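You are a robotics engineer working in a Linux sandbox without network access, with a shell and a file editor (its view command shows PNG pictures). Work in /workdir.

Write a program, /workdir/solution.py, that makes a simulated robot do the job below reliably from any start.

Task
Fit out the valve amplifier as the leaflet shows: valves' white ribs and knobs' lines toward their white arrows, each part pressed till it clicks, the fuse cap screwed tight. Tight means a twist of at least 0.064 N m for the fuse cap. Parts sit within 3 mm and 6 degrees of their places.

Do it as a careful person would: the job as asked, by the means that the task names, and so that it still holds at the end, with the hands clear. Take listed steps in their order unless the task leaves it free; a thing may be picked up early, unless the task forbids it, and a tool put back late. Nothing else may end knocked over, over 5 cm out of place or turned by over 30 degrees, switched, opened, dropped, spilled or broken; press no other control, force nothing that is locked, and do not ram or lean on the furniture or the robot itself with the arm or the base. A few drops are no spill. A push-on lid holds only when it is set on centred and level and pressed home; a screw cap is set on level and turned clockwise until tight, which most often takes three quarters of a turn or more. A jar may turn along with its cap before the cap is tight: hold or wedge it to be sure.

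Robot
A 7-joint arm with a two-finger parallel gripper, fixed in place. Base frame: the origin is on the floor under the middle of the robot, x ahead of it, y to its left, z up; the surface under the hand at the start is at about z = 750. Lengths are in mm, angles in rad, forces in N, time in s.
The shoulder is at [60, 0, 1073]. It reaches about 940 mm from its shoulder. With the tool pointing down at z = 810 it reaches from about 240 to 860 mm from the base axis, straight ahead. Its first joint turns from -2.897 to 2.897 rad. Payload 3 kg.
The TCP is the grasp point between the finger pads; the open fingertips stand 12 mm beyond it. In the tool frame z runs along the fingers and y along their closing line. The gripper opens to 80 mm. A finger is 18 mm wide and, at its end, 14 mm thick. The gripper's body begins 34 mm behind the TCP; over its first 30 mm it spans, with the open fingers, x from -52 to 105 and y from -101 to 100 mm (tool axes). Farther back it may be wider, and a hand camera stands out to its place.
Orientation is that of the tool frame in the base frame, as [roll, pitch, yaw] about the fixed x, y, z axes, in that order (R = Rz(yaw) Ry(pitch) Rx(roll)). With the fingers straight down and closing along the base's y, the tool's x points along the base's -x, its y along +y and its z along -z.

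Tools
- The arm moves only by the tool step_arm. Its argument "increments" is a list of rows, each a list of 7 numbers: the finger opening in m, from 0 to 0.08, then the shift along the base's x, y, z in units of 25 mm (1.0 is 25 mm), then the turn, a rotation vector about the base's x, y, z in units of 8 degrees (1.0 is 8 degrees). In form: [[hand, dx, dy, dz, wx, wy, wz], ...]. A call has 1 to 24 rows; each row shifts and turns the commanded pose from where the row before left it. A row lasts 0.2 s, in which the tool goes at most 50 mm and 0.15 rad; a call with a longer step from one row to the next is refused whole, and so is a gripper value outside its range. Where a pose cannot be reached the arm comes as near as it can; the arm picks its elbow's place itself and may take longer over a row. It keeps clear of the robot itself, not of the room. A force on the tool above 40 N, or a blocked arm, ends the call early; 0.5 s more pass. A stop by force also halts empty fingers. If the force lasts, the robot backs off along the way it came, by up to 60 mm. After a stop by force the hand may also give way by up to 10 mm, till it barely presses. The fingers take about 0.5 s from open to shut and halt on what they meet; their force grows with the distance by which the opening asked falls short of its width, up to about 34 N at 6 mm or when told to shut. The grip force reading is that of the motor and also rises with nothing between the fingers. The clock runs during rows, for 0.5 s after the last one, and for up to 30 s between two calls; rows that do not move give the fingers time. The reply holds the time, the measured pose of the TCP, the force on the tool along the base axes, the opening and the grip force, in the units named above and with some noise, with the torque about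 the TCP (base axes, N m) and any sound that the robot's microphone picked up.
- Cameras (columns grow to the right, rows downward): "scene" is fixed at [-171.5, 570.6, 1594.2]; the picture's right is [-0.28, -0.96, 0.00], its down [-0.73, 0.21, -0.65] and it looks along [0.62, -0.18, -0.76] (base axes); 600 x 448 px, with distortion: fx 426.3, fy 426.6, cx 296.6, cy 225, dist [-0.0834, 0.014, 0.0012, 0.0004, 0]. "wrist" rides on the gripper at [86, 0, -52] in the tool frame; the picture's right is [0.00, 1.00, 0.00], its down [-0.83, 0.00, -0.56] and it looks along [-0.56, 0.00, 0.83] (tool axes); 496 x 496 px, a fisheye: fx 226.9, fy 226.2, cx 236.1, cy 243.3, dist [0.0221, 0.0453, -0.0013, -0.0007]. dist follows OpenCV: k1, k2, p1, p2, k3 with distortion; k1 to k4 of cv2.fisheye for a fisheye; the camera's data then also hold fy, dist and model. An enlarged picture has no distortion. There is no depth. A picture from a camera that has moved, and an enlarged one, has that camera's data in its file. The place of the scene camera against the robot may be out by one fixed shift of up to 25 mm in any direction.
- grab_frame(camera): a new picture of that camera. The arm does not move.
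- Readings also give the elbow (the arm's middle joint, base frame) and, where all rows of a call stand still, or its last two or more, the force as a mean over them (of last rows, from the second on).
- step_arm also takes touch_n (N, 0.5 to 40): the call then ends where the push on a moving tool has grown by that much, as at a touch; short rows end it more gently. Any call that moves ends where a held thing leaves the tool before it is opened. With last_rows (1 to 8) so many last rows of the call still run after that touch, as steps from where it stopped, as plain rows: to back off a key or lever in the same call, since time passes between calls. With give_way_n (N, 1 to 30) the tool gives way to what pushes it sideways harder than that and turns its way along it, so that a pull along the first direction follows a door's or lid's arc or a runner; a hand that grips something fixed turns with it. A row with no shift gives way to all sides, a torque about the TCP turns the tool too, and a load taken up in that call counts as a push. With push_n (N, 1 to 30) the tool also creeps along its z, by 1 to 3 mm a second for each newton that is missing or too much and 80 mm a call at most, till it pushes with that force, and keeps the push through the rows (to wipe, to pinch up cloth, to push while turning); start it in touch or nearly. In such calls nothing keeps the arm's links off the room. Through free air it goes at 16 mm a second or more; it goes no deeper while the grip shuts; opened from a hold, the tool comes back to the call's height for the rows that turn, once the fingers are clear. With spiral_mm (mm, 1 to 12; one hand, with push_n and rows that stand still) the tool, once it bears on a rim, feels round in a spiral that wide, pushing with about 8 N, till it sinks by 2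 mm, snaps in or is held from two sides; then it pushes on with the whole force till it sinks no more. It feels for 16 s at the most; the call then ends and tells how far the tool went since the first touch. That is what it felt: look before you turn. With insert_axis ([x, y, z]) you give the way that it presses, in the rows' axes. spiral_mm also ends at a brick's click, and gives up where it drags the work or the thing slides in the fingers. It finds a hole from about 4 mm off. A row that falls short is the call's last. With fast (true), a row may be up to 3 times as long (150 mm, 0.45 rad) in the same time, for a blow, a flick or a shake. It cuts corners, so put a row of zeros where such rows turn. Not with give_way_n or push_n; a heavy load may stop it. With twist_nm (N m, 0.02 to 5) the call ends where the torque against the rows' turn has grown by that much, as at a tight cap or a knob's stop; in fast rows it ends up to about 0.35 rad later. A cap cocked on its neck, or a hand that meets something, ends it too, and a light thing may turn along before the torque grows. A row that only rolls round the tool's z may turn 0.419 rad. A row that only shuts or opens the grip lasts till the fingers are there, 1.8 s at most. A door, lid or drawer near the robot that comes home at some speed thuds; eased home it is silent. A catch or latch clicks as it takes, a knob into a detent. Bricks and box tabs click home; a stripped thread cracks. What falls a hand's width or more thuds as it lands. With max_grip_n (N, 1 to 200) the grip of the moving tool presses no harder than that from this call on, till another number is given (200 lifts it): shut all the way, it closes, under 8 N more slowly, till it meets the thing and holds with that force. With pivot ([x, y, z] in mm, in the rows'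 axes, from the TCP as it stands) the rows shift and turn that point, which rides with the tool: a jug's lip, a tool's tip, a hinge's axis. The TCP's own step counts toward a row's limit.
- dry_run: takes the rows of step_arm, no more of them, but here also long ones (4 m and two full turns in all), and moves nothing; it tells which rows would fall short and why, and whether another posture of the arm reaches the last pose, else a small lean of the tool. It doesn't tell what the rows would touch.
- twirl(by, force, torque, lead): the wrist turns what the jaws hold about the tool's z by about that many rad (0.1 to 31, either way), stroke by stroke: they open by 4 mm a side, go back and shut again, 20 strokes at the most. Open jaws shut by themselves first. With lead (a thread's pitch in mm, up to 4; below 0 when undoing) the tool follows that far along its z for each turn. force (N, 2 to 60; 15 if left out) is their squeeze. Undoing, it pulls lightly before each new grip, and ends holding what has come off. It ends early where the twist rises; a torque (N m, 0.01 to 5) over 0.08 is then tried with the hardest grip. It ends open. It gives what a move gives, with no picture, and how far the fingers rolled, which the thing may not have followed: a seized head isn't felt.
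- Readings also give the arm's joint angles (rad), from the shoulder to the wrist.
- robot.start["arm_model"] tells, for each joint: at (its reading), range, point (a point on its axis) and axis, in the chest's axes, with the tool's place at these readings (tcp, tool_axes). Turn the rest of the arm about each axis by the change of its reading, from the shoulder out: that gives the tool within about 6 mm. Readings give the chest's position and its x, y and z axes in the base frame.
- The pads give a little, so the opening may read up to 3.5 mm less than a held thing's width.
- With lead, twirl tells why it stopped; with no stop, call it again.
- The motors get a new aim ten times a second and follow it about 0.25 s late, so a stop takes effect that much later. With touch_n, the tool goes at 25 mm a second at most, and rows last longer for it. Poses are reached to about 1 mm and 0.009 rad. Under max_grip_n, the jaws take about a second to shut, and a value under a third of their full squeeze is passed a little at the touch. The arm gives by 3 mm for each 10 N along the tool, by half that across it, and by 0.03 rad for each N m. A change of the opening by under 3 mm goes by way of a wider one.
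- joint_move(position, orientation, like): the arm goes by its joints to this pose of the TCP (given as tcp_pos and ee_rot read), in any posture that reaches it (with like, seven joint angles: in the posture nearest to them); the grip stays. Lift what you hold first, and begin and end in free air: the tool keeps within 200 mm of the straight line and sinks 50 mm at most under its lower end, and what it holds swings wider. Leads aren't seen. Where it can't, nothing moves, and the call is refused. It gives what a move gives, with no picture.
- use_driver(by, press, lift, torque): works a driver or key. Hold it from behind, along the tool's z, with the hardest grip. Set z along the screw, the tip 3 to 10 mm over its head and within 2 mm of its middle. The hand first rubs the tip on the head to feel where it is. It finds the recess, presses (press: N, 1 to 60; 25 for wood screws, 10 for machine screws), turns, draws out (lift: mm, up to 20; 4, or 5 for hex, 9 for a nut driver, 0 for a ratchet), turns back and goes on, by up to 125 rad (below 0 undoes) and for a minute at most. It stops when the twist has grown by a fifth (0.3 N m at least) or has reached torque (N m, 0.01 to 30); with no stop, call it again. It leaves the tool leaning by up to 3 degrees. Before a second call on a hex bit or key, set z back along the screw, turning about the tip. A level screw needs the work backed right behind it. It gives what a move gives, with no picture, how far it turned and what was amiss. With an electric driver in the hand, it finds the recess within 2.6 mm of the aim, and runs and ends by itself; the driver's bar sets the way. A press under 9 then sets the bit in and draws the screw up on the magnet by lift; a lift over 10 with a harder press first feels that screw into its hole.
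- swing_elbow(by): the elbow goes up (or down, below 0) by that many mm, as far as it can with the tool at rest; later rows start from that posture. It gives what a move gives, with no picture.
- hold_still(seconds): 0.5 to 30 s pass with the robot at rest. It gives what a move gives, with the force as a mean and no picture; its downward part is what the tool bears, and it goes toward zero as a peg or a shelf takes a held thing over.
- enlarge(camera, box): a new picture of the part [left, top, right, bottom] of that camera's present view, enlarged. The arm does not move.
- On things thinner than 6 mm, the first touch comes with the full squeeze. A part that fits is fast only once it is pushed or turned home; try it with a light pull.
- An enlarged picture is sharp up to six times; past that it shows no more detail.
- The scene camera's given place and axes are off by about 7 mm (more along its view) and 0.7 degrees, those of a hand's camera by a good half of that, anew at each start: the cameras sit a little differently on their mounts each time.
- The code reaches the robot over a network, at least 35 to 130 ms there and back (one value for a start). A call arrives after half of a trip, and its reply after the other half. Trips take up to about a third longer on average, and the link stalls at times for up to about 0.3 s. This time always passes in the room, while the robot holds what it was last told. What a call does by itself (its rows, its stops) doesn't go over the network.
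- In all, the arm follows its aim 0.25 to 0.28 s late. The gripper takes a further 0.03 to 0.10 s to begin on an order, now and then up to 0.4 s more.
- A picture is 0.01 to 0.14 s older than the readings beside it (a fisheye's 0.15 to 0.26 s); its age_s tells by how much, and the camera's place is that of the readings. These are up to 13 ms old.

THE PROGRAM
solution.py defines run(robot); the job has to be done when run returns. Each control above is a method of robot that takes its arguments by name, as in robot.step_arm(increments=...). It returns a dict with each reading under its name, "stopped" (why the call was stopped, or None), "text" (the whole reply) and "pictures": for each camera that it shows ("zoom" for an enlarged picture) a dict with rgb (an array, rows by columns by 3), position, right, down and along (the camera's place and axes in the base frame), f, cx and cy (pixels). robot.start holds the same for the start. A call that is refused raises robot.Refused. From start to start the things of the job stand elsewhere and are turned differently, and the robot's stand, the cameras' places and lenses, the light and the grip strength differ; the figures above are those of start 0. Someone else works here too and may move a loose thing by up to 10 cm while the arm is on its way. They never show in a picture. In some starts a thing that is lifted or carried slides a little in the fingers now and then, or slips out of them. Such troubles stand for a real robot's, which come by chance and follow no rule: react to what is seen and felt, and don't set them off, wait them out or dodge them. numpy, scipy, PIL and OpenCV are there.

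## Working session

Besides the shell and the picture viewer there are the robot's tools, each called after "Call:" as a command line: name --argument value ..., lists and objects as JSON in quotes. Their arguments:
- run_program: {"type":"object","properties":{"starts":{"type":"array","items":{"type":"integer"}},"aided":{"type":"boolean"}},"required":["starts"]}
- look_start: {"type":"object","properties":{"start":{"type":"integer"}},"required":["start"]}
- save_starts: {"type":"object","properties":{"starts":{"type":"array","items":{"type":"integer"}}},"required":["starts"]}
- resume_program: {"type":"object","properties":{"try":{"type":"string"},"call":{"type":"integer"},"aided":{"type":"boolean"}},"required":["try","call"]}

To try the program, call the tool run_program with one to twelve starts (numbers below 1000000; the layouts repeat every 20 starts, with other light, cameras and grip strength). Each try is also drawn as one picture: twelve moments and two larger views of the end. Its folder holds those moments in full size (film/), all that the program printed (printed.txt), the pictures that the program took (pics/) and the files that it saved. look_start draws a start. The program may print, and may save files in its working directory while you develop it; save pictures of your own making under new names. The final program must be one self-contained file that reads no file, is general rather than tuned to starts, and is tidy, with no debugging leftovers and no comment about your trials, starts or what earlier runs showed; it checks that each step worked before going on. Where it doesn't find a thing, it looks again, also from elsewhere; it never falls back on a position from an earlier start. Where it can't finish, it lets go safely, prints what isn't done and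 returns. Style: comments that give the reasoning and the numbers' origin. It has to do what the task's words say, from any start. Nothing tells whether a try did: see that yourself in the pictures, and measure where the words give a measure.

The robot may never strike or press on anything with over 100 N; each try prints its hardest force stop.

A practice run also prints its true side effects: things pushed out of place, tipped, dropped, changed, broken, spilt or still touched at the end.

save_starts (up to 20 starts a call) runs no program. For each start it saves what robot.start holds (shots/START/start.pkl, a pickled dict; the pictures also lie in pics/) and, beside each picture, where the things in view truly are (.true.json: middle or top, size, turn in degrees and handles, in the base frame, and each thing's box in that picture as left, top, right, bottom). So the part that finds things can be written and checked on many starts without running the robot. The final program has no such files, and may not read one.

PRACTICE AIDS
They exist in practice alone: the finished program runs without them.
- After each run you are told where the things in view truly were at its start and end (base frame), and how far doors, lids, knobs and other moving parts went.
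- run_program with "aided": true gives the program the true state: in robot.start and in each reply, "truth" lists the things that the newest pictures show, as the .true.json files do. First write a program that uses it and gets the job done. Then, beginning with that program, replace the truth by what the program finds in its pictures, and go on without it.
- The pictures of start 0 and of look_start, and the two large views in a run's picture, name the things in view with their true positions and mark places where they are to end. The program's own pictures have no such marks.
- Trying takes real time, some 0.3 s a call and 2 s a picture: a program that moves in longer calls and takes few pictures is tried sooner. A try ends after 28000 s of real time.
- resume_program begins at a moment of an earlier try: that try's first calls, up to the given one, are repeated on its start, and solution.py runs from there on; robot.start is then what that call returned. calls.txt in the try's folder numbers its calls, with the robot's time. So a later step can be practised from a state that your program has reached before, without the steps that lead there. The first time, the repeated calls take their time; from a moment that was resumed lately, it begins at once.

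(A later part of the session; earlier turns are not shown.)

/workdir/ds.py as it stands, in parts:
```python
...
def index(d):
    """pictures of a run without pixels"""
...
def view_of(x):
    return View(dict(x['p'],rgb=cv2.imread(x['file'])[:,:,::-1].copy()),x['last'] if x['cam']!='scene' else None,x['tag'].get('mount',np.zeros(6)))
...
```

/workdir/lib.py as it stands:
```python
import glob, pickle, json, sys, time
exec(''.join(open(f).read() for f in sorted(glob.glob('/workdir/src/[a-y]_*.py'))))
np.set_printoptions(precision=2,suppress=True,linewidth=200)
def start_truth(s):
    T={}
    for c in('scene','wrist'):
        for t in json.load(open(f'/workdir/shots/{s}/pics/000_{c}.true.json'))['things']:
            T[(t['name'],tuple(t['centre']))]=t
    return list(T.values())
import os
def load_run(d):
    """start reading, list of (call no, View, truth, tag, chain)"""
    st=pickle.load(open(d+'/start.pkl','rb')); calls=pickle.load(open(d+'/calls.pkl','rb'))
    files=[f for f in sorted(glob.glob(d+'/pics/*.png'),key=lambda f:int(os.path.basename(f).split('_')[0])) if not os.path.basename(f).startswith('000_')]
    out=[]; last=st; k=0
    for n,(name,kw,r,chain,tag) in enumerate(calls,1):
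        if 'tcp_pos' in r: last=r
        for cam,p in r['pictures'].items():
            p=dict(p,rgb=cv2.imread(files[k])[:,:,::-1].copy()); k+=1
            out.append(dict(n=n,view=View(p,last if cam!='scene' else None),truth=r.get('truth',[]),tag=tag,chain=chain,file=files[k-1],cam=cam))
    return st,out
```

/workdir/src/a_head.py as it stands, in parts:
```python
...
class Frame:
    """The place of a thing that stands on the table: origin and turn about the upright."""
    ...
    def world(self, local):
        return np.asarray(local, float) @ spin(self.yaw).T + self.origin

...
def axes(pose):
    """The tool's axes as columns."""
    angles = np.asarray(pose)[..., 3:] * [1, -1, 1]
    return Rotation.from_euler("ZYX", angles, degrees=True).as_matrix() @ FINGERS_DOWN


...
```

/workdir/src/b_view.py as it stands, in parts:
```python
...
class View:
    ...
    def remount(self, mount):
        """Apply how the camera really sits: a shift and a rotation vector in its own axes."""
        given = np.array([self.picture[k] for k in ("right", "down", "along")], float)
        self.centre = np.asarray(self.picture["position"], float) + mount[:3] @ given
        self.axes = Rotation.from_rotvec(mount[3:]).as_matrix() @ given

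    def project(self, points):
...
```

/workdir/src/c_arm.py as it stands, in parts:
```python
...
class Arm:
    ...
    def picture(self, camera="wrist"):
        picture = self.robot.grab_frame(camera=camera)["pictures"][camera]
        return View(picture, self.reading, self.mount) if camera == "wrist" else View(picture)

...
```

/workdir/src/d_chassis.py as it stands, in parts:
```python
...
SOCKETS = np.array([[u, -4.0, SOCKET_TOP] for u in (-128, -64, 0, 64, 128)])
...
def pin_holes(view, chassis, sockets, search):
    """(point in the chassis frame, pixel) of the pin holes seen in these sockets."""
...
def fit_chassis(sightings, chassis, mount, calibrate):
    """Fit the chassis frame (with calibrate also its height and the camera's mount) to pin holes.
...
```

Call:
run_program --starts '[101,102,103,104,105,106,108,109,110,111,112,113]' --aided true

```text
start 101: the program ran to its end; ended at 554 s after 355 calls; force stops 0; side effects: none; picture: runs/024_start101/film.png
truly, at the start (base frame, mm): amplifier chassis middle [612.0, 398.0, 805.0], turned -46.0 degrees; rectifier valve middle [814.0, 168.0, 807.0], turned -1.0 degrees; output valve middle [756.0, 196.0, 801.0], turned -46.0 degrees; output valve middle [871.0, 139.0, 801.0], turned 9.0 degrees; preamp valve middle [785.0, 111.0, 790.0], turned -56.0 degrees; preamp valve middle [757.0, 53.0, 790.0], turned -11.0 degrees; valve shield middle [728.0, 140.0, 809.0], turned -26.0 degrees; capacitor middle [700.0, 82.0, 798.0], turned -26.0 degrees; valve shield middle [843.0, 83.0, 809.0], turned -26.0 degrees; capacitor middle [814.0, 25.0, 798.0], turned -26.0 degrees; pointer knob middle [282.0, 544.0, 766.0], turned -15.0 degrees; pointer knob middle [313.0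, 513.0, 766.0], turned -70.0 degrees; pointer knob middle [344.0, 482.0, 766.0], turned -35.0 degrees; pointer knob middle [375.0, 451.0, 766.0], turned -90.0 degrees; lamp jewel middle [254.0, 501.0, 766.0], turned -45.0 degrees; fuse cap middle [295.0, 460.0, 767.0], turned -45.0 degrees
truly, at the end (base frame, mm): amplifier chassis middle [611.0, 398.0, 805.0], turned -46.0 degrees; rectifier valve middle [520.0, 487.0, 857.0], turned -46.0 degrees; output valve middle [564.0, 441.0, 851.0], turned -47.0 degrees; output valve middle [608.0, 395.0, 851.0], turned -47.0 degrees; preamp valve middle [653.0, 349.0, 841.0], turned -45.0 degrees; valve shield middle [653.0, 349.0, 843.0], turned -26.0 degrees; capacitor middle [674.0, 411.0, 833.0], turned -26.0 degrees; valve shield middle [698.0, 303.0, 843.0], turned -56.0 degrees; capacitor middle [627.0, 460.0, 833.0], turned -67.0 degrees; pointer knob middle [581.0, 341.0, 817.0], turned -46.0 degrees; pointer knob middle [619.0, 302.0, 817.0], turned -47.0 degrees; pointer knob middle [657.0, 263.0, 817.0], turned -46.0 degrees; pointer knob middle [544.0, 380.0, 817.0], turned -47.0 degrees; lamp jewel middle [506.0, 419.0, 818.0], turned -27.0 degrees; fuse cap middle [473.0, 453.0, 830.0], turned -37.0 degrees; headphone lead middle [635.0, 659.0, 760.0]
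All parts are fitted, and the fuse cap is tight.

start 102: the program ran to its end; ended at 622 s after 389 calls; force stops 0; side effects: none; picture: runs/024_start102/film.png
truly, at the start (base frame, mm): amplifier chassis middle [562.0, 360.0, 805.0], turned -56.0 degrees; rectifier valve middle [851.0, 136.0, 807.0], turned -47.0 degrees; output valve middle [830.0, 197.0, 801.0], turned -92.0 degrees; output valve middle [870.0, 75.0, 801.0], turned -37.0 degrees; preamp valve middle [789.0, 117.0, 790.0], turned -102.0 degrees; preamp valve middle [728.0, 97.0, 790.0], turned -57.0 degrees; valve shield middle [770.0, 178.0, 809.0], turned -72.0 degrees; capacitor middle [709.0, 158.0, 798.0], turned -72.0 degrees; valve shield middle [809.0, 56.0, 809.0], turned -72.0 degrees; capacitor middle [748.0, 36.0, 798.0], turned -72.0 degrees; pointer knob middle [267.0, 575.0, 766.0], turned -23.0 degrees; pointer knob middle [293.0, 540.0, 766.0], turned -78.0 degrees; pointer knob middle [319.0, 505.0, 766.0], turned -43.0 degrees; pointer knob middle [346.0, 469.0, 766.0], turned -98.0 degrees; lamp jewel middle [233.0, 537.0, 766.0], turned -53.0 degrees; fuse cap middle [267.0, 491.0, 767.0], turned -53.0 degrees
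truly, at the end (base frame, mm): amplifier chassis middle [562.0, 360.0, 805.0], turned -56.0 degrees; rectifier valve middle [487.0, 464.0, 857.0], turned -55.0 degrees; output valve middle [522.0, 410.0, 851.0], turned -56.0 degrees; output valve middle [558.0, 357.0, 851.0], turned -57.0 degrees; preamp valve middle [629.0, 251.0, 841.0], turned -55.0 degrees; preamp valve middle [594.0, 304.0, 841.0], turned -54.0 degrees; valve shield middle [630.0, 252.0, 843.0], turned -33.0 degrees; capacitor middle [625.0, 362.0, 833.0], turned -78.0 degrees; valve shield middle [594.0, 305.0, 843.0], turned -72.0 degrees; capacitor middle [587.0, 418.0, 833.0], turned -125.0 degrees; pointer knob middle [492.0, 354.0, 817.0], turned -57.0 degrees; pointer knob middle [583.0, 220.0, 817.0], turned -56.0 degrees; pointer knob middle [553.0, 264.0, 817.0], turned -56.0 degrees; pointer knob middle [522.0, 309.0, 817.0], turned -55.0 degrees; lamp jewel middle [462.0, 399.0, 818.0], turned -54.0 degrees; fuse cap middle [435.0, 438.0, 830.0], turned -45.0 degrees
fuse cap, attempt 1: the fuse cap is no longer where it was
All parts are fitted, and the fuse cap is tight.

start 103: the program ran to its end; ended at 569 s after 365 calls; force stops 0; side effects: none; picture: runs/024_start103/film.png
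truly, at the start (base frame, mm): amplifier chassis middle [578.0, 385.0, 805.0], turned -47.0 degrees; fuse middle [299.0, 479.0, 772.0], turned -39.0 degrees; rectifier valve middle [799.0, 146.0, 807.0], turned -29.0 degrees; output valve middle [761.0, 197.0, 801.0], turned -74.0 degrees; output valve middle [837.0, 94.0, 801.0], turned -19.0 degrees; preamp valve middle [747.0, 108.0, 790.0], turned -84.0 degrees; preamp valve middle [696.0, 70.0, 790.0], turned -39.0 degrees; valve shield middle [710.0, 160.0, 809.0], turned -54.0 degrees; capacitor middle [658.0, 122.0, 798.0], turned -54.0 degrees; valve shield middle [786.0, 57.0, 809.0], turned -54.0 degrees; capacitor middle [734.0, 19.0, 798.0], turned -54.0 degrees; pointer knob middle [232.0, 597.0, 766.0], turned -9.0 degrees; pointer knob middle [266.0, 570.0, 766.0], turned -64.0 degrees; pointer knob middle [301.0, 542.0, 766.0], turned -29.0 degrees; pointer knob middle [335.0, 514.0, 766.0], turned -84.0 degrees; lamp jewel middle [209.0, 551.0, 766.0], turned -39.0 degrees
truly, at the end (base frame, mm): amplifier chassis middle [578.0, 385.0, 805.0], turned -47.0 degrees; rectifier valve middle [488.0, 476.0, 857.0], turned -47.0 degrees; output valve middle [531.0, 429.0, 851.0], turned -46.0 degrees; output valve middle [575.0, 382.0, 851.0], turned -47.0 degrees; preamp valve middle [662.0, 289.0, 841.0], turned -50.0 degrees; preamp valve middle [618.0, 335.0, 841.0], turned -46.0 degrees; valve shield middle [619.0, 336.0, 843.0], turned -52.0 degrees; capacitor middle [641.0, 397.0, 832.0], turned -54.0 degrees; valve shield middle [662.0, 289.0, 843.0], turned -23.0 degrees; capacitor middle [594.0, 447.0, 833.0], turned -94.0 degrees; pointer knob middle [547.0, 329.0, 817.0], turned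 -47.0 degrees; pointer knob middle [510.0, 368.0, 817.0], turned -47.0 degrees; pointer knob middle [584.0, 289.0, 817.0], turned -47.0 degrees; pointer knob middle [621.0, 250.0, 817.0], turned -47.0 degrees; lamp jewel middle [473.0, 408.0, 818.0], turned -60.0 degrees; fuse cap middle [441.0, 443.0, 830.0], turned -23.0 degrees
All parts are fitted, and the fuse cap is tight.

start 104: the program ran to its end; ended at 552 s after 342 calls; force stops 0; side effects: none; picture: runs/024_start104/film.png
truly, at the start (base frame, mm): amplifier chassis middle [571.0, 372.0, 805.0], turned -45.0 degrees; rectifier valve middle [827.0, 174.0, 807.0], turned -25.0 degrees; output valve middle [786.0, 223.0, 801.0], turned -70.0 degrees; output valve middle [868.0, 124.0, 801.0], turned -15.0 degrees; preamp valve middle [777.0, 133.0, 790.0], turned -80.0 degrees; preamp valve middle [728.0, 91.0, 790.0], turned -35.0 degrees; valve shield middle [737.0, 182.0, 809.0], turned -50.0 degrees; capacitor middle [688.0, 141.0, 798.0], turned -50.0 degrees; valve shield middle [819.0, 84.0, 809.0], turned -50.0 degrees; capacitor middle [770.0, 43.0, 798.0], turned -50.0 degrees; pointer knob middle [222.0, 575.0, 766.0], turned -12.0 degrees; pointer knob middle [254.0, 545.0, 766.0], turned -67.0 degrees; pointer knob middle [287.0, 516.0, 766.0], turned -32.0 degrees; pointer knob middle [320.0, 487.0, 766.0], turned -87.0 degrees; lamp jewel middle [196.0, 530.0, 766.0], turned -42.0 degrees; fuse cap middle [239.0, 492.0, 767.0], turned -42.0 degrees
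truly, at the end (base frame, mm): amplifier chassis middle [571.0, 372.0, 805.0], turned -45.0 degrees; rectifier valve middle [477.0, 459.0, 857.0], turned -44.0 degrees; output valve middle [523.0, 414.0, 851.0], turned -44.0 degrees; output valve middle [568.0, 369.0, 851.0], turned -45.0 degrees; preamp valve middle [659.0, 279.0, 841.0], turned -44.0 degrees; preamp valve middle [614.0, 324.0, 841.0], turned -45.0 degrees; valve shield middle [660.0, 279.0, 843.0], turned -80.0 degrees; capacitor middle [585.0, 434.0, 833.0], turned -120.0 degrees; valve shield middle [614.0, 324.0, 843.0], turned -49.0 degrees; capacitor middle [634.0, 387.0, 833.0], turned -80.0 degrees; pointer knob middle [543.0, 314.0, 817.0], turned -45.0 degrees; pointer knob middle [581.0, 277.0, 817.0], turned -45.0 degrees; pointer knob middle [619.0, 239.0, 817.0], turned -45.0 degrees; pointer knob middle [504.0, 352.0, 817.0], turned -45.0 degrees; lamp jewel middle [466.0, 390.0, 818.0], turned -73.0 degrees; fuse cap middle [432.0, 424.0, 830.0], turned -32.0 degrees
All parts are fitted, and the fuse cap is tight.

start 105: the program ran to its end; ended at 538 s after 347 calls; force stops 0; side effects: none; picture: runs/024_start105/film.png
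truly, at the start (base frame, mm): amplifier chassis middle [565.0, 376.0, 805.0], turned -40.0 degrees; fuse middle [307.0, 449.0, 772.0], turned -46.0 degrees; rectifier valve middle [772.0, 175.0, 807.0], turned -21.0 degrees; output valve middle [728.0, 221.0, 801.0], turned -66.0 degrees; output valve middle [816.0, 128.0, 801.0], turned -11.0 degrees; preamp valve middle [725.0, 131.0, 790.0], turned -76.0 degrees; preamp valve middle [679.0, 87.0, 790.0], turned -31.0 degrees; valve shield middle [682.0, 178.0, 809.0], turned -46.0 degrees; capacitor middle [636.0, 133.0, 798.0], turned -46.0 degrees; valve shield middle [770.0, 85.0, 809.0], turned -46.0 degrees; capacitor middle [724.0, 41.0, 798.0], turned -46.0 degrees; pointer knob middle [255.0, 575.0, 766.0], turned -16.0 degrees; pointer knob middle [286.0, 543.0, 766.0], turned -71.0 degrees; pointer knob middle [316.0, 511.0, 766.0], turned -36.0 degrees; pointer knob middle [347.0, 480.0, 766.0], turned -91.0 degrees; lamp jewel middle [227.0, 532.0, 766.0], turned -46.0 degrees
truly, at the end (base frame, mm): amplifier chassis middle [565.0, 376.0, 805.0], turned -40.0 degrees; rectifier valve middle [465.0, 456.0, 857.0], turned -41.0 degrees; output valve middle [562.0, 373.0, 851.0], turned -37.0 degrees; output valve middle [514.0, 414.0, 851.0], turned -39.0 degrees; preamp valve middle [660.0, 290.0, 841.0], turned -41.0 degrees; preamp valve middle [611.0, 331.0, 841.0], turned -40.0 degrees; valve shield middle [612.0, 332.0, 843.0], turned -46.0 degrees; capacitor middle [626.0, 395.0, 833.0], turned -47.0 degrees; valve shield middle [660.0, 290.0, 843.0], turned -86.0 degrees; capacitor middle [574.0, 439.0, 832.0], turned -87.0 degrees; pointer knob middle [500.0, 352.0, 817.0], turned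 -39.0 degrees; pointer knob middle [582.0, 282.0, 817.0], turned -43.0 degrees; pointer knob middle [623.0, 247.0, 817.0], turned -43.0 degrees; pointer knob middle [541.0, 317.0, 817.0], turned -41.0 degrees; lamp jewel middle [459.0, 387.0, 818.0], turned -58.0 degrees; fuse cap middle [422.0, 418.0, 830.0], turned -35.0 degrees
All parts are fitted, and the fuse cap is tight.

start 106: the program ran to its end; ended at 538 s after 344 calls; force stops 0; side effects: none; picture: runs/024_start106/film.png
truly, at the start (base frame, mm): amplifier chassis middle [561.0, 346.0, 805.0], turned -43.0 degrees; fuse middle [304.0, 432.0, 772.0], turned -45.0 degrees; rectifier valve middle [791.0, 166.0, 807.0], turned -22.0 degrees; output valve middle [747.0, 213.0, 801.0], turned -67.0 degrees; output valve middle [834.0, 119.0, 801.0], turned -12.0 degrees; preamp valve middle [744.0, 123.0, 790.0], turned -77.0 degrees; preamp valve middle [697.0, 79.0, 790.0], turned -32.0 degrees; valve shield middle [701.0, 170.0, 809.0], turned -47.0 degrees; capacitor middle [654.0, 126.0, 798.0], turned -47.0 degrees; valve shield middle [788.0, 76.0, 809.0], turned -47.0 degrees; capacitor middle [741.0, 33.0, 798.0], turned -47.0 degrees; pointer knob middle [249.0, 556.0, 766.0], turned -15.0 degrees; pointer knob middle [281.0, 525.0, 766.0], turned -70.0 degrees; pointer knob middle [312.0, 494.0, 766.0], turned -35.0 degrees; pointer knob middle [343.0, 464.0, 766.0], turned -90.0 degrees; lamp jewel middle [222.0, 513.0, 766.0], turned -45.0 degrees
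truly, at the end (base frame, mm): amplifier chassis middle [561.0, 346.0, 805.0], turned -43.0 degrees; rectifier valve middle [465.0, 430.0, 857.0], turned -44.0 degrees; output valve middle [558.0, 342.0, 851.0], turned -43.0 degrees; output valve middle [511.0, 386.0, 851.0], turned -41.0 degrees; preamp valve middle [651.0, 255.0, 841.0], turned -42.0 degrees; preamp valve middle [605.0, 299.0, 841.0], turned -43.0 degrees; valve shield middle [652.0, 255.0, 843.0], turned -99.0 degrees; capacitor middle [623.0, 362.0, 833.0], turned -47.0 degrees; valve shield middle [605.0, 299.0, 843.0], turned -47.0 degrees; capacitor middle [573.0, 408.0, 833.0], turned -88.0 degrees; pointer knob middle [534.0, 287.0, 817.0], turned -43.0 degrees; pointer knob middle [573.0, 251.0, 817.0], turned -43.0 degrees; pointer knob middle [613.0, 214.0, 817.0], turned -43.0 degrees; pointer knob middle [495.0, 324.0, 817.0], turned -43.0 degrees; lamp jewel middle [455.0, 361.0, 818.0], turned -69.0 degrees; fuse cap middle [420.0, 394.0, 830.0], turned -85.0 degrees
truly, parts that move: top c key turns from 0 (shut) to 3 (open) degrees: -0 at the start, -0 to -0 on the way, -0 at the end; highest b key turns from 0 (shut) to 3 (open) degrees: -0 at the start, -0 to -0 on the way, -0 at the end; highest a key turns from 0 (shut) to 3 (open) degrees: -0 at the start, -0 to -0 on the way, -0 at the end; tape play key slides from 0 (shut) to 4 (open) mm: -0 at the start, -0 to -0 on the way, -0 at the end; tape stop key slides from 0 (shut) to 4 (open) mm: -0 at the start, -0 to -0 on the way, -0 at the end; tape rewind key slides from 0 (shut) to 4 (open) mm: -0 at the start, -0 to -0 on the way, -0 at the end
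lamp jewel, attempt 1: the lamp jewel is no longer where it was
All parts are fitted, and the fuse cap is tight.

start 108: the program ran to its end; ended at 577 s after 352 calls; force stops 0; side effects: none; picture: runs/024_start108/film.png
truly, at the start (base frame, mm): amplifier chassis middle [563.0, 384.0, 805.0], turned -44.0 degrees; fuse middle [293.0, 477.0, 772.0], turned -35.0 degrees; rectifier valve middle [794.0, 175.0, 807.0], turned -32.0 degrees; output valve middle [759.0, 229.0, 801.0], turned -77.0 degrees; output valve middle [828.0, 121.0, 801.0], turned -22.0 degrees; preamp valve middle [739.0, 141.0, 790.0], turned -87.0 degrees; preamp valve middle [686.0, 106.0, 790.0], turned -42.0 degrees; valve shield middle [706.0, 195.0, 809.0], turned -57.0 degrees; capacitor middle [652.0, 160.0, 798.0], turned -57.0 degrees; valve shield middle [775.0, 87.0, 809.0], turned -57.0 degrees; capacitor middle [721.0, 52.0, 798.0], turned -57.0 degrees; pointer knob middle [219.0, 590.0, 766.0], turned -5.0 degrees; pointer knob middle [255.0, 565.0, 766.0], turned -60.0 degrees; pointer knob middle [291.0, 539.0, 766.0], turned -25.0 degrees; pointer knob middle [327.0, 514.0, 766.0], turned -80.0 degrees; lamp jewel middle [199.0, 543.0, 766.0], turned -35.0 degrees
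truly, at the end (base frame, mm): amplifier chassis middle [563.0, 383.0, 805.0], turned -44.0 degrees; rectifier valve middle [468.0, 470.0, 857.0], turned -44.0 degrees; output valve middle [559.0, 380.0, 851.0], turned -45.0 degrees; output valve middle [513.0, 425.0, 851.0], turned -41.0 degrees; preamp valve middle [651.0, 291.0, 841.0], turned -43.0 degrees; preamp valve middle [605.0, 336.0, 841.0], turned -42.0 degrees; valve shield middle [606.0, 336.0, 843.0], turned -64.0 degrees; capacitor middle [625.0, 399.0, 833.0], turned -57.0 degrees; valve shield middle [652.0, 292.0, 843.0], turned -32.0 degrees; capacitor middle [576.0, 446.0, 833.0], turned -97.0 degrees; pointer knob middle [496.0, 363.0, 817.0], turned -42.0 degrees; pointer knob middle [535.0, 326.0, 817.0], turned -43.0 degrees; pointer knob middle [612.0, 251.0, 817.0], turned -45.0 degrees; pointer knob middle [573.0, 288.0, 817.0], turned -45.0 degrees; lamp jewel middle [457.0, 401.0, 818.0], turned -64.0 degrees; fuse cap middle [423.0, 434.0, 830.0], turned -19.0 degrees
All parts are fitted, and the fuse cap is tight.

start 109: the program ran to its end; ended at 579 s after 369 calls; force stops 0; side effects: none; picture: runs/024_start109/film.png
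truly, at the start (base frame, mm): amplifier chassis middle [555.0, 362.0, 805.0], turned -51.0 degrees; fuse middle [310.0, 456.0, 772.0], turned -40.0 degrees; rectifier valve middle [804.0, 158.0, 807.0], turned -20.0 degrees; output valve middle [758.0, 203.0, 801.0], turned -65.0 degrees; output valve middle [849.0, 112.0, 801.0], turned -10.0 degrees; preamp valve middle [758.0, 113.0, 790.0], turned -75.0 degrees; preamp valve middle [714.0, 67.0, 790.0], turned -30.0 degrees; valve shield middle [714.0, 158.0, 809.0], turned -45.0 degrees; capacitor middle [669.0, 113.0, 798.0], turned -45.0 degrees; valve shield middle [804.0, 68.0, 809.0], turned -45.0 degrees; capacitor middle [759.0, 22.0, 798.0], turned -45.0 degrees; pointer knob middle [247.0, 576.0, 766.0], turned -10.0 degrees; pointer knob middle [280.0, 547.0, 766.0], turned -65.0 degrees; pointer knob middle [314.0, 519.0, 766.0], turned -30.0 degrees; pointer knob middle [347.0, 490.0, 766.0], turned -85.0 degrees; lamp jewel middle [222.0, 530.0, 766.0], turned -40.0 degrees
truly, at the end (base frame, mm): amplifier chassis middle [554.0, 361.0, 805.0], turned -51.0 degrees; rectifier valve middle [471.0, 458.0, 857.0], turned -51.0 degrees; output valve middle [510.0, 408.0, 851.0], turned -51.0 degrees; output valve middle [551.0, 358.0, 851.0], turned -48.0 degrees; preamp valve middle [631.0, 259.0, 841.0], turned -49.0 degrees; preamp valve middle [591.0, 309.0, 841.0], turned -50.0 degrees; valve shield middle [591.0, 309.0, 843.0], turned -46.0 degrees; capacitor middle [575.0, 422.0, 833.0], turned -85.0 degrees; valve shield middle [632.0, 259.0, 843.0], turned -76.0 degrees; capacitor middle [618.0, 369.0, 833.0], turned -44.0 degrees; pointer knob middle [519.0, 307.0, 817.0], turned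 -51.0 degrees; pointer knob middle [485.0, 349.0, 817.0], turned -53.0 degrees; pointer knob middle [587.0, 223.0, 817.0], turned -51.0 degrees; pointer knob middle [553.0, 265.0, 817.0], turned -52.0 degrees; lamp jewel middle [451.0, 391.0, 818.0], turned -61.0 degrees; fuse cap middle [421.0, 429.0, 830.0], turned -24.0 degrees
truly, parts that move: top c key turns from 0 (shut) to 3 (open) degrees: -0 at the start, -0 to -0 on the way, -0 at the end
fuse cap, attempt 1: the fuse cap is no longer where it was
All parts are fitted, and the fuse cap is tight.

start 110: the program ran to its end; ended at 573 s after 368 calls; force stops 0; side effects: none; picture: runs/024_start110/film.png
truly, at the start (base frame, mm): amplifier chassis middle [592.0, 414.0, 805.0], turned -45.0 degrees; fuse middle [281.0, 448.0, 772.0], turned -49.0 degrees; rectifier valve middle [772.0, 176.0, 807.0], turned -2.0 degrees; output valve middle [715.0, 205.0, 801.0], turned -47.0 degrees; output valve middle [829.0, 146.0, 801.0], turned 8.0 degrees; preamp valve middle [742.0, 118.0, 790.0], turned -57.0 degrees; preamp valve middle [714.0, 61.0, 790.0], turned -12.0 degrees; valve shield middle [686.0, 148.0, 809.0], turned -27.0 degrees; capacitor middle [657.0, 91.0, 798.0], turned -27.0 degrees; valve shield middle [800.0, 89.0, 809.0], turned -27.0 degrees; capacitor middle [771.0, 33.0, 798.0], turned -27.0 degrees; pointer knob middle [235.0, 576.0, 766.0], turned -19.0 degrees; pointer knob middle [264.0, 543.0, 766.0], turned -74.0 degrees; pointer knob middle [293.0, 509.0, 766.0], turned -39.0 degrees; pointer knob middle [322.0, 476.0, 766.0], turned -94.0 degrees; lamp jewel middle [205.0, 535.0, 766.0], turned -49.0 degrees
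truly, at the end (base frame, mm): amplifier chassis middle [592.0, 414.0, 805.0], turned -45.0 degrees; rectifier valve middle [499.0, 502.0, 857.0], turned -44.0 degrees; output valve middle [589.0, 411.0, 851.0], turned -47.0 degrees; output valve middle [544.0, 456.0, 851.0], turned -46.0 degrees; preamp valve middle [679.0, 320.0, 841.0], turned -46.0 degrees; preamp valve middle [634.0, 366.0, 841.0], turned -44.0 degrees; valve shield middle [680.0, 321.0, 843.0], turned -57.0 degrees; capacitor middle [655.0, 429.0, 833.0], turned -28.0 degrees; valve shield middle [634.0, 366.0, 843.0], turned -27.0 degrees; capacitor middle [606.0, 476.0, 833.0], turned -67.0 degrees; pointer knob middle [563.0, 357.0, 817.0], turned -46.0 degrees; pointer knob middle [601.0, 319.0, 817.0], turned -45.0 degrees; pointer knob middle [639.0, 281.0, 817.0], turned -45.0 degrees; pointer knob middle [525.0, 395.0, 817.0], turned -46.0 degrees; lamp jewel middle [487.0, 433.0, 818.0], turned -27.0 degrees; fuse cap middle [453.0, 467.0, 830.0], turned -31.0 degrees
All parts are fitted, and the fuse cap is tight.

start 111: the program ran to its end; ended at 640 s after 401 calls; force stops 0; side effects: none; picture: runs/024_start111/film.png
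truly, at the start (base frame, mm): amplifier chassis middle [575.0, 386.0, 805.0], turned -49.0 degrees; fuse middle [318.0, 428.0, 772.0], turned -46.0 degrees; rectifier valve middle [787.0, 170.0, 807.0], turned -18.0 degrees; output valve middle [740.0, 213.0, 801.0], turned -63.0 degrees; output valve middle [834.0, 126.0, 801.0], turned -8.0 degrees; preamp valve middle [744.0, 123.0, 790.0], turned -73.0 degrees; preamp valve middle [700.0, 75.0, 790.0], turned -28.0 degrees; valve shield middle [697.0, 166.0, 809.0], turned -43.0 degrees; capacitor middle [654.0, 119.0, 798.0], turned -43.0 degrees; valve shield middle [791.0, 80.0, 809.0], turned -43.0 degrees; capacitor middle [748.0, 33.0, 798.0], turned -43.0 degrees; pointer knob middle [266.0, 554.0, 766.0], turned -16.0 degrees; pointer knob middle [297.0, 522.0, 766.0], turned -71.0 degrees; pointer knob middle [327.0, 490.0, 766.0], turned -36.0 degrees; pointer knob middle [358.0, 459.0, 766.0], turned -91.0 degrees; lamp jewel middle [238.0, 511.0, 766.0], turned -46.0 degrees
truly, at the end (base frame, mm): amplifier chassis middle [575.0, 386.0, 805.0], turned -49.0 degrees; rectifier valve middle [488.0, 479.0, 857.0], turned -49.0 degrees; output valve middle [571.0, 383.0, 851.0], turned -45.0 degrees; output valve middle [529.0, 431.0, 851.0], turned -47.0 degrees; preamp valve middle [656.0, 286.0, 841.0], turned -48.0 degrees; preamp valve middle [614.0, 334.0, 841.0], turned -50.0 degrees; valve shield middle [614.0, 335.0, 843.0], turned -43.0 degrees; capacitor middle [594.0, 447.0, 833.0], turned -58.0 degrees; valve shield middle [656.0, 287.0, 843.0], turned -73.0 degrees; capacitor middle [638.0, 396.0, 833.0], turned -79.0 degrees; pointer knob middle [542.0, 331.0, 817.0], turned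 -49.0 degrees; pointer knob middle [578.0, 290.0, 817.0], turned -51.0 degrees; pointer knob middle [613.0, 249.0, 817.0], turned -51.0 degrees; pointer knob middle [507.0, 371.0, 817.0], turned -45.0 degrees; lamp jewel middle [471.0, 412.0, 818.0], turned -47.0 degrees; fuse cap middle [440.0, 448.0, 830.0], turned 34.0 degrees
All parts are fitted, and the fuse cap is tight.

start 112: the program ran to its end; ended at 804 s after 432 calls; force stops 0; side effects: none; picture: runs/024_start112/film.png
truly, at the start (base frame, mm): amplifier chassis middle [551.0, 364.0, 805.0], turned -40.0 degrees; fuse middle [334.0, 440.0, 772.0], turned -45.0 degrees; rectifier valve middle [780.0, 178.0, 807.0], turned -15.0 degrees; output valve middle [730.0, 219.0, 801.0], turned -60.0 degrees; output valve middle [829.0, 137.0, 801.0], turned -5.0 degrees; preamp valve middle [738.0, 129.0, 790.0], turned -70.0 degrees; preamp valve middle [698.0, 79.0, 790.0], turned -25.0 degrees; valve shield middle [690.0, 170.0, 809.0], turned -40.0 degrees; capacitor middle [649.0, 121.0, 798.0], turned -40.0 degrees; valve shield middle [788.0, 88.0, 809.0], turned -40.0 degrees; capacitor middle [747.0, 39.0, 798.0], turned -40.0 degrees; pointer knob middle [280.0, 564.0, 766.0], turned -15.0 degrees; pointer knob middle [311.0, 533.0, 766.0], turned -70.0 degrees; pointer knob middle [342.0, 502.0, 766.0], turned -35.0 degrees; pointer knob middle [373.0, 471.0, 766.0], turned -90.0 degrees; lamp jewel middle [252.0, 521.0, 766.0], turned -45.0 degrees
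truly, at the end (base frame, mm): amplifier chassis middle [551.0, 363.0, 805.0], turned -40.0 degrees; rectifier valve middle [450.0, 443.0, 857.0], turned -40.0 degrees; output valve middle [548.0, 360.0, 851.0], turned -40.0 degrees; output valve middle [499.0, 401.0, 851.0], turned -37.0 degrees; preamp valve middle [646.0, 277.0, 841.0], turned -39.0 degrees; preamp valve middle [597.0, 319.0, 841.0], turned -39.0 degrees; valve shield middle [646.0, 278.0, 843.0], turned -80.0 degrees; capacitor middle [612.0, 383.0, 832.0], turned -40.0 degrees; valve shield middle [597.0, 319.0, 843.0], turned -40.0 degrees; capacitor middle [560.0, 427.0, 832.0], turned -79.0 degrees; pointer knob middle [486.0, 339.0, 817.0], turned -41.0 degrees; pointer knob middle [527.0, 304.0, 817.0], turned -40.0 degrees; pointer knob middle [610.0, 234.0, 817.0], turned -40.0 degrees; pointer knob middle [568.0, 269.0, 817.0], turned -41.0 degrees; lamp jewel middle [444.0, 373.0, 818.0], turned -58.0 degrees; fuse cap middle [407.0, 404.0, 830.0], turned -34.0 degrees
fuse, attempt 1: the hand has no room to take the fuse
lamp jewel, attempt 1: the lamp jewel is no longer where it was
lamp jewel, attempt 2: the lamp jewel is no longer where it was
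valve shield, attempt 1: the valve shield has left the fingers
output valve, attempt 1: the output valve does not point at its arrow
All parts are fitted, and the fuse cap is tight.

start 113: the program ran to its end; ended at 603 s after 360 calls; force stops 0; side effects: none; picture: runs/024_start113/film.png
truly, at the start (base frame, mm): amplifier chassis middle [560.0, 379.0, 805.0], turned -46.0 degrees; fuse middle [305.0, 428.0, 772.0], turned -49.0 degrees; rectifier valve middle [802.0, 210.0, 807.0], turned -10.0 degrees; output valve middle [749.0, 246.0, 801.0], turned -55.0 degrees; output valve middle [854.0, 173.0, 801.0], turned 0.0 degrees; preamp valve middle [765.0, 157.0, 790.0], turned -65.0 degrees; preamp valve middle [729.0, 104.0, 790.0], turned -20.0 degrees; valve shield middle [713.0, 194.0, 809.0], turned -35.0 degrees; capacitor middle [676.0, 141.0, 798.0], turned -35.0 degrees; valve shield middle [818.0, 121.0, 809.0], turned -35.0 degrees; capacitor middle [781.0, 68.0, 798.0], turned -35.0 degrees; pointer knob middle [261.0, 556.0, 766.0], turned -19.0 degrees; pointer knob middle [290.0, 523.0, 766.0], turned -74.0 degrees; pointer knob middle [319.0, 490.0, 766.0], turned -39.0 degrees; pointer knob middle [347.0, 456.0, 766.0], turned -94.0 degrees; lamp jewel middle [231.0, 516.0, 766.0], turned -49.0 degrees
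truly, at the end (base frame, mm): amplifier chassis middle [559.0, 379.0, 805.0], turned -46.0 degrees; rectifier valve middle [467.0, 468.0, 857.0], turned -46.0 degrees; output valve middle [511.0, 422.0, 851.0], turned -48.0 degrees; output valve middle [556.0, 376.0, 851.0], turned -48.0 degrees; preamp valve middle [645.0, 284.0, 841.0], turned -47.0 degrees; preamp valve middle [601.0, 330.0, 841.0], turned -44.0 degrees; valve shield middle [646.0, 285.0, 843.0], turned -82.0 degrees; capacitor middle [574.0, 441.0, 833.0], turned -75.0 degrees; valve shield middle [601.0, 331.0, 843.0], turned -35.0 degrees; capacitor middle [622.0, 393.0, 833.0], turned -35.0 degrees; pointer knob middle [530.0, 322.0, 817.0], turned -46.0 degrees; pointer knob middle [567.0, 283.0, 817.0], turned -46.0 degrees; pointer knob middle [605.0, 245.0, 817.0], turned -45.0 degrees; pointer knob middle [492.0, 361.0, 817.0], turned -46.0 degrees; lamp jewel middle [454.0, 399.0, 818.0], turned -89.0 degrees; fuse cap middle [421.0, 434.0, 830.0], turned -31.0 degrees
lamp jewel, attempt 1: the lamp jewel is no longer where it was
All parts are fitted, and the fuse cap is tight.
```

```bash
cd /workdir; for d in runs/024*; do echo == $d $(grep "^real" $d/x.txt | cut -c1-9) $(grep "^CAL" $d/x.txt | cut -c1-70); grep "!!" $d/x.txt | cut -c1-150 | grep -v "^PLAN" | head -24; done
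```

```text
== runs/024_start101 real 800. CAL True Frame(origin=array([611.76, 397.87, 749.11]), yaw=np.float64(
== runs/024_start102 real 929. CAL True Frame(origin=array([562.25, 360.43, 749.69]), yaw=np.float64(
!!TROUBLE the fuse cap is no longer where it was
!!truth [([296.0, 483.0, 767.0], 0)]
     output valve [262.71  -4.56   6.  ] err [-124.43  -56.78   -0.31] tilt 0 yaw 36.1 !!OFF
SEAT preamp valve (np.float64(-1.5), np.float64(2.1), 'err [ 0.84  1.05 -2.64] tilt 0 yaw 0.2 !!OFF') 'heard: snap'
== runs/024_start103 real 902. CAL True Frame(origin=array([578.05, 385.92, 750.17]), yaw=np.float64(
     output valve [ 370.6  -132.66    6.  ] err [-102.2   -69.15    0.17] tilt 0 yaw -27.8 !!OFF
     output valve [260.9    5.99   6.  ] err [-0.11  2.71  0.17] tilt 0 yaw 27.2 !!OFF
     output valve [388.08  -8.57   6.  ] err [0.27 2.99 0.17] tilt 0 yaw -27.8 !!OFF
     output valve [318.21 -65.99   6.  ] err [-13.41 -88.33   0.17] tilt 0 yaw -13.7 !!OFF
== runs/024_start104 real 818. CAL True Frame(origin=array([572.21, 372.14, 750.37]), yaw=np.float64(
     output valve [309.47 -88.3    6.  ] err [-137.44  -32.03    0.37] tilt 0 yaw -29.6 !!OFF
== runs/024_start105 real 812. CAL True Frame(origin=array([565.74, 376.29, 750.41]), yaw=np.float64(
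HAND err [-0.21 -0.37  0.36] tilt 4 yaw -1.3 !!OFF 
HAND err [-0.84 -0.73  4.01] tilt 1 yaw 0.3 !!OFF !!SLID [-0.   -0.22  2.74]
== runs/024_start106 real 837. CAL True Frame(origin=array([561.38, 345.24, 749.51]), yaw=np.float64(
     output valve [ 343.25 -101.69    6.  ] err [-93.47 -83.7   -0.49] tilt 0 yaw -31.5 !!OFF
     output valve [227.49  33.63   6.  ] err [ 2.61  0.15 -0.49] tilt 0 yaw 23.5 !!OFF
!!TROUBLE the lamp jewel is no longer where it was
!!truth [([252.0, 509.0, 766.0], 0)]
== runs/024_start108 real 848. CAL True Frame(origin=array([563.55, 383.95, 750.11]), yaw=np.float64(
     output valve [ 342.34 -126.36    6.  ] err [-105.72  -65.64    0.11] tilt 0 yaw -22.0 !!OFF
     output valve [334.73 -43.38   6.  ] err [-53.61  -0.62   0.11] tilt 0 yaw -22.0 !!OFF
== runs/024_start109 real 827. CAL True Frame(origin=array([554.32, 361.46, 750.16]), yaw=np.float64(
     output valve [266.89 -66.33   6.  ] err [-89.37 -91.66   0.16] tilt 0 yaw 13.5 !!OFF
!!TROUBLE the fuse cap is no longer where it was
!!truth [([258.0, 522.0, 767.0], 0)]
== runs/024_start110 real 819. CAL True Frame(origin=array([591.78, 414.31, 750.49]), yaw=np.float64(
== runs/024_start111 real 909. CAL True Frame(origin=array([575.38, 385.53, 746.92]), yaw=np.float64(
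     fuse [-200.5  -168.82    6.  ] err [-1.18  0.51 -3.08] tilt 0 yaw 0.0 !!OFF
     pointer knob [-285.   -123.24    6.  ] err [-0.34  0.37 -3.43] tilt 0 yaw -0.6 !!OFF
     pointer knob [-328.99 -125.64    6.  ] err [ 0.28  0.29 -3.43] tilt 0 yaw 0.0 !!OFF
     pointer knob [-240.9  -120.92    6.  ] err [ 0.04  0.33 -3.43] tilt 0 yaw -0.4 !!OFF
     pointer knob [-197.08 -118.52    6.  ] err [-0.69 -0.45 -3.43] tilt 0 yaw -1.1 !!OFF
     lamp jewel [-315.99 -175.37    6.  ] err [-1.11  1.12 -3.08] tilt 0 yaw 0.0 !!OFF
     capacitor [379.94 -98.65  20.  ] err [-1.1  -0.55 -2.73] tilt 0 yaw 0.0 !!OFF
     valve shield [373.2  -35.22  20.  ] err [-0.22 -1.26 -3.23] tilt 0 yaw 0.0 !!OFF
     valve shield [245.74 -49.27  20.  ] err [ 0.37  0.59 -3.23] tilt 0 yaw 0.0 !!OFF
     capacitor [ 252.67 -112.69   20.  ] err [-0.38  1.17 -2.73] tilt 0 yaw 0.0 !!OFF
     output valve [365.58  27.78   6.  ] err [-0.23 -0.57 -3.08] tilt 0 yaw -41.5 !!OFF
     rectifier valve [302.12  21.15   6.  ] err [ 0.54 -0.6  -3.08] tilt 0 yaw 1.4 !!OFF
     valve shield [372.27 -34.96  20.  ] err [-0.63 -0.38 -3.23] tilt 0 yaw 0.0 !!OFF
     capacitor [ 251.94 -112.28   20.  ] err [-0.53  1.99 -2.73] tilt 0 yaw 0.0 !!OFF
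     valve shield [244.99 -48.92  20.  ] err [ 0.16  1.39 -3.23] tilt 0 yaw 0.0 !!OFF
     output valve [ 314.46 -102.02    6.  ] err [ -38.16 -132.92   -3.08] tilt 0 yaw 13.5 !!OFF
     capacitor [379.28 -98.39  20.  ] err [-1.33  0.13 -2.73] tilt 0 yaw 0.0 !!OFF
     output valve [237.85  14.29   6.  ] err [ 0.61  0.85 -3.08] tilt 0 yaw 13.5 !!OFF
     output valve [364.64  28.57   6.  ] err [-0.24  0.66 -3.08] tilt 0 yaw -41.5 !!OFF
     output valve [308.23 -45.29   6.  ] err [  0.95 -91.36  -3.08] tilt 0 yaw 13.5 !!OFF
     fuse [-200.93 -168.51    6.  ] err [-1.23  1.04 -3.08] tilt 0 yaw 0.0 !!OFF
     pointer knob [-197.36 -118.22    6.  ] err [-0.65 -0.04 -3.43] tilt 0 yaw -0.7 !!OFF
     pointer knob [-241.31 -120.42    6.  ] err [ 0.15  0.97 -3.43] tilt 0 yaw -0.6 !!OFF
     pointer knob [-285.26 -122.51    6.  ] err [ 0.04  1.05 -3.43] tilt 0 yaw -0.5 !!OFF
== runs/024_start112 real 1201 CAL True Frame(origin=array([551.35, 363.34, 750.34]), yaw=np.float64(
     output valve [ 357.  -120.2    6. ] err [-81.92 -95.51   0.34] tilt 0 yaw -35.1 !!OFF
     fuse [294.03  19.74   6.  ] err [ 455.01 -250.89    0.34] tilt 0 yaw 0.0 !!OFF
     fuse [280.13  23.21   6.  ] err [ 446.61 -239.28    0.34] tilt 0 yaw 0.0 !!OFF
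     fuse [286.88 -71.34   6.  ] err [ 390.89 -315.97    0.34] tilt 0 yaw 0.0 !!OFF
     fuse [299.58  13.12   6.  ] err [ 455.   -259.53    0.34] tilt 0 yaw 0.0 !!OFF
     fuse [282.77  17.12   6.  ] err [ 444.72 -245.65    0.34] tilt 0 yaw 0.0 !!OFF
     fuse [305.01  11.86   6.  ] err [ 458.35 -263.99    0.34] tilt 0 yaw 0.0 !!OFF
     output valve [293.17 -53.66   6.  ] err [ 11.09 -85.5    0.34] tilt 0 yaw 19.9 !!OFF
     fuse [296.96  15.56   6.  ] err [ 454.56 -255.98    0.34] tilt 0 yaw 0.0 !!OFF
     fuse [280.14  19.58   6.  ] err [ 444.29 -242.07    0.34] tilt 0 yaw 0.0 !!OFF
     fuse [303.86  14.08   6.  ] err [ 458.89 -261.55    0.34] tilt 0 yaw 0.0 !!OFF
     fuse [298.2  14.7   6. ] err [ 454.96 -257.44    0.34] tilt 0 yaw 0.0 !!OFF
     fuse [281.41  18.63   6.  ] err [ 444.65 -243.62    0.34] tilt 0 yaw 0.0 !!OFF
!!TROUBLE the hand has no room to take the fuse
!!truth [([334.0, 440.0, 772.0], 0)]
     output valve [ 357.4  -119.93    6.  ] err [-81.45 -95.56   0.34] tilt 0 yaw -35.1 !!OFF
!!TROUBLE the lamp jewel is no longer where it was
!!truth [([252.0, 521.0, 766.0], 0)]
!!TROUBLE the lamp jewel is no longer where it was
!!truth [([252.0, 521.0, 766.0], 0)]
!!TROUBLE the valve shield has left the fingers
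!!truth [([697.0, 164.0, 809.0], 0), ([788.0, 88.0, 809.0], 0)]
!!TROUBLE the output valve does not point at its arrow
!!truth [([548.0, 360.0, 851.0], 0), ([499.0, 401.0, 851.0], 0)]
== runs/024_start113 real 870. CAL True Frame(origin=array([559.57, 380.52, 749.92]), yaw=np.float64(
!!TROUBLE the lamp jewel is no longer where it was
!!truth [([256.0, 500.0, 766.0], 0)]
SEAT preamp valve (np.float64(-1.8), np.float64(-0.3), 'err [ 1.23  1.64 -2.73] tilt 0 yaw -1.6 !!OFF') 'heard: snap'
```

```bash
cd /workdir; cat > c2.py <<'E'
from ds import *
for d in sorted(glob.glob('runs/02[34]*')):
    xs=[x for x in index(d) if 'calibrate' in x['chain'] and x['cam']=='zoom']
    tg=[x for x in index(d) if x['tag']][0]['tag']; ch=Frame(*tg['chassis']); ch0=Frame(np.r_[ch.origin[:2],750.],ch.yaw)
    S=[]
    for x in xs:
        v=view_of(x); S.append((v,pin_holes(v,ch0,SOCKETS,12)))
    f,m,miss=fit_chassis(S,ch0,np.zeros(6),True)
    per=[]
    for v,h in S:
        v.remount(m); L,px=map(np.array,zip(*h)); pts=f.world(L); e=(v.project(pts)-px)*((pts-v.centre)@v.axes[2]/v.picture['f'])[:,None]
        per.append(f"{len(h)}:{np.linalg.norm(e.mean(0)):.2f}/{np.abs(e).max():.1f}")
    print(d[-3:],'run z %.2f'%ch.origin[2],'now %.2f'%f.origin[2],m[:3],np.degrees(m[3:]),'miss %.3f'%miss,*per,[round(x['p'].get('age_s',0),2) for x in xs][:2])
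E
python3 c2.py; grep -n "calibrate\|look_from" runs/024_start111/x.txt | head -8 | cut -c1-160
```

```text
t80 run z 748.87 now 748.87 [ 0.03 -2.4  -0.08] [-0.36  0.19 -0.14] miss 0.047 40:0.07/0.1 40:0.03/0.6 40:0.03/0.4 40:0.06/0.2 40:0.03/0.4 [0.2, 0.2]
t87 run z 749.99 now 749.99 [3.59 2.08 2.83] [ 0.36 -0.26  0.2 ] miss 0.064 40:0.08/0.1 40:0.06/0.3 40:0.08/0.2 40:0.07/0.1 40:0.08/0.3 [0.23, 0.22]
t95 run z 750.06 now 750.06 [-0.33  0.59 -4.19] [0.18 0.27 0.18] miss 0.072 40:0.01/0.2 40:0.20/1.0 40:0.17/0.6 40:0.06/0.1 40:0.18/0.8 [0.18, 0.18]
101 run z 749.11 now 749.11 [0.39 0.9  4.83] [0.07 0.04 0.32] miss 0.047 40:0.08/0.2 40:0.07/0.2 40:0.02/0.2 40:0.07/0.2 40:0.11/0.3 [0.24, 0.24]
102 run z 749.69 now 749.69 [-4.54  0.64  7.58] [ 0.15  0.07 -0.04] miss 0.058 40:0.08/0.2 40:0.07/0.2 40:0.20/0.5 40:0.08/0.2 40:0.05/0.3 [0.2, 0.19]
103 run z 750.17 now 750.17 [ 0.4   0.7  -8.18] [ 0.42 -0.15  0.25] miss 0.049 40:0.03/0.1 40:0.10/0.6 40:0.26/0.7 40:0.03/0.1 40:0.14/0.5 [0.17, 0.17]
104 run z 750.37 now 750.37 [0.9  0.46 0.04] [ 0.13 -0.48  0.1 ] miss 0.040 40:0.08/0.1 40:0.01/0.2 40:0.04/0.3 40:0.04/0.1 40:0.02/0.1 [0.17, 0.18]
105 run z 750.41 now 750.41 [3.35 3.31 8.08] [-0.22 -0.39  0.6 ] miss 0.049 40:0.07/0.1 40:0.05/0.1 40:0.12/0.2 40:0.09/0.3 40:0.03/0.2 [0.22, 0.24]
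106 run z 749.51 now 749.51 [-2.99  3.49 -0.01] [ 0.37  0.36 -0.46] miss 0.053 40:0.16/0.3 40:0.03/0.3 40:0.10/0.6 40:0.10/0.3 40:0.07/0.3 [0.23, 0.21]
108 run z 750.11 now 750.11 [-0.55  0.83 -2.71] [ 0.02  0.09 -0.11] miss 0.066 40:0.11/0.2 40:0.10/0.2 40:0.06/0.4 40:0.03/0.2 40:0.14/0.4 [0.19, 0.18]
109 run z 750.16 now 750.16 [ 1.44 -2.97 -0.67] [ 0.52  0.47 -0.42] miss 0.055 40:0.02/0.2 40:0.10/0.9 40:0.13/0.8 40:0.10/0.3 40:0.08/0.6 [0.24, 0.24]
110 run z 750.49 now 750.49 [ -2.6    2.23 -10.62] [-0.29  0.38 -0.24] miss 0.060 40:0.06/0.1 40:0.10/0.2 40:0.27/0.6 40:0.05/0.1 40:0.06/0.2 [0.25, 0.25]
111 run z 746.92 now 746.92 [ 3.59 -0.6   3.12] [ 0.2   0.49 -1.12] miss 0.095 40:0.05/0.1 40:0.42/0.6 40:0.29/0.6 40:0.16/0.3 40:0.26/0.4 [0.23, 0.24]
112 run z 750.34 now 750.34 [ 2.85 -1.74 -3.91] [ 0.03  0.16 -0.25] miss 0.036 40:0.04/0.1 40:0.04/0.5 40:0.06/0.3 40:0.02/0.1 40:0.05/0.1 [0.23, 0.23]
113 run z 749.92 now 749.92 [-2.6   1.83 -1.98] [-0.04 -0.3   0.82] miss 0.057 40:0.02/0.1 40:0.14/0.4 40:0.32/0.5 40:0.07/0.3 40:0.16/0.3 [0.21, 0.18]
```

```bash
cd /workdir; grep -n "^NOTE\|^PLAN\|^SEAT\|^HAND\|^STEP\|!!TR" runs/024_start112/x.txt | cut -c1-175 | awk '/STEP lamp/{p=1} /STEP fuse cap/{p=0} /STEP output/{p=1} p' | head -50; grep -h "SLID" runs/024*/x.txt
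```

```text
143:STEP lamp jewel (-88.0, -61.0) 0
144:PLAN lamp jewel 1.0 [251.62 519.85 770.84  49.91   0.     0.  ]  0.1s
146:NOTE 110 5 loose 16 2.2s
147:PLAN lamp jewel 1.0 [252.74 520.34 770.84  49.91   0.     0.  ] err [ 0.74 -0.66  0.34] tilt 0 yaw 0.0 0.1s
149:!!TROUBLE the lamp jewel is no longer where it was
151:STEP lamp jewel (-88.0, -61.0) 1
153:PLAN lamp jewel 1.0 [252.74 520.34 770.84  49.91   0.     0.  ] err [ 0.74 -0.66  0.34] tilt 0 yaw 0.0 0.1s
155:NOTE 110 5 loose 16 1.9s
156:PLAN lamp jewel 1.0 [252.73 520.59 770.84  49.91   0.     0.  ] err [ 0.73 -0.41  0.34] tilt 0 yaw 0.0 0.1s
158:!!TROUBLE the lamp jewel is no longer where it was
160:STEP lamp jewel (-88.0, -61.0) 2
162:PLAN lamp jewel 1.0 [252.73 520.59 770.84  49.91   0.     0.  ] err [ 0.73 -0.41  0.34] tilt 0 yaw 0.0 0.1s
164:NOTE 110 5 loose 16 1.8s
165:PLAN lamp jewel 1.0 [252.48 520.53 770.84  49.91   0.     0.  ] err [ 0.48 -0.47  0.34] tilt 0 yaw 0.0 0.1s
167:PLAN lamp jewel 1.0 [252.9  520.78 770.84  49.91   0.     0.  ] err [ 0.9  -0.22  0.34] tilt 0 yaw 0.0 0.1s
172:HAND err [-0.07 -0.06  0.44] tilt 0 yaw 0.0 
181:SEAT lamp jewel (np.float64(-0.7), np.float64(0.0), 'err [ 0.78 -0.73  0.08] tilt 0 yaw 0.0') 'heard: snap'
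500:STEP output valve [-64.  -4.] 0
501:PLAN output valve 2.4 [828.38 137.32 832.34  19.91   0.     0.  ] err [-0.62  0.32  0.34] tilt 0 yaw -35.1 0.0s
502:PLAN output valve 4.3 [730.35 218.28 832.34  84.81   0.     0.  ] err [ 0.35 -0.72  0.34] tilt 0 yaw 0.8 0.1s
504:NOTE 110 1 loose 2 1.4s
505:PLAN output valve 2.4 [828.93 137.69 832.34  56.73   0.     0.  ] err [-0.07  0.69  0.34] tilt 0 yaw 1.7 0.0s
507:PLAN output valve 2.4 [829.74 136.75 832.34  53.15   0.     0.  ] err [ 0.74 -0.25  0.34] tilt 0 yaw -1.9 0.0s
512:HAND err [0.87 0.44 0.34] tilt 1 yaw -3.0 
519:SEAT output valve (np.float64(-0.2), np.float64(2.4), 'err [ 0.84  0.39 -0.15] tilt 0 yaw -0.7') 'heard: snap'
520:STEP output valve [ 0. -4.] 0
521:PLAN output valve 4.3 [730.35 218.28 832.34  84.81   0.     0.  ] err [ 0.35 -0.72  0.34] tilt 0 yaw 0.8 0.1s
523:NOTE 110 1 loose 1 1.3s
524:PLAN output valve 4.3 [729.93 219.05 832.34  86.3    0.     0.  ] err [-0.07  0.05  0.34] tilt 0 yaw 2.3 0.1s
526:PLAN output valve 4.3 [730.4  218.51 832.34  85.82   0.     0.  ] err [ 0.4  -0.49  0.34] tilt 0 yaw 1.8 0.1s
531:HAND err [ 1.05 -0.26  0.34] tilt 0 yaw 1.8 
539:SEAT output valve (np.float64(-0.2), np.float64(-6.5), 'err [ 0.42  0.21 -0.12] tilt 0 yaw -4.6') 'heard: snap'
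540:!!TROUBLE the output valve does not point at its arrow
542:STEP output valve [ 0. -4.] 1
544:SEAT output valve (np.float64(0.3), np.float64(-8.5), 'err [0.73 0.27 0.35] tilt 0 yaw -6.6') 'heard: snap'
545:PLAN output valve 0.0 [548.73 360.27 882.35  41.42   0.     0.  ] err [0.73 0.27 0.35] tilt 0 yaw -6.6 0.0s
547:PLAN output valve 0.0 [548.19 359.65 882.35  47.61   0.     0.  ] err [ 0.19 -0.35  0.35] tilt 0 yaw -0.4 0.0s
552:HAND err [ 0.11 -0.04  0.05] tilt 0 yaw -0.4 
559:SEAT output valve (np.float64(-0.7), np.float64(0.4), 'err [ 0.73  0.32 -0.66] tilt 0 yaw 0.3') 'heard: snap'
HAND err [-0.84 -0.73  4.01] tilt 1 yaw 0.3 !!OFF !!SLID [-0.   -0.22  2.74]
```

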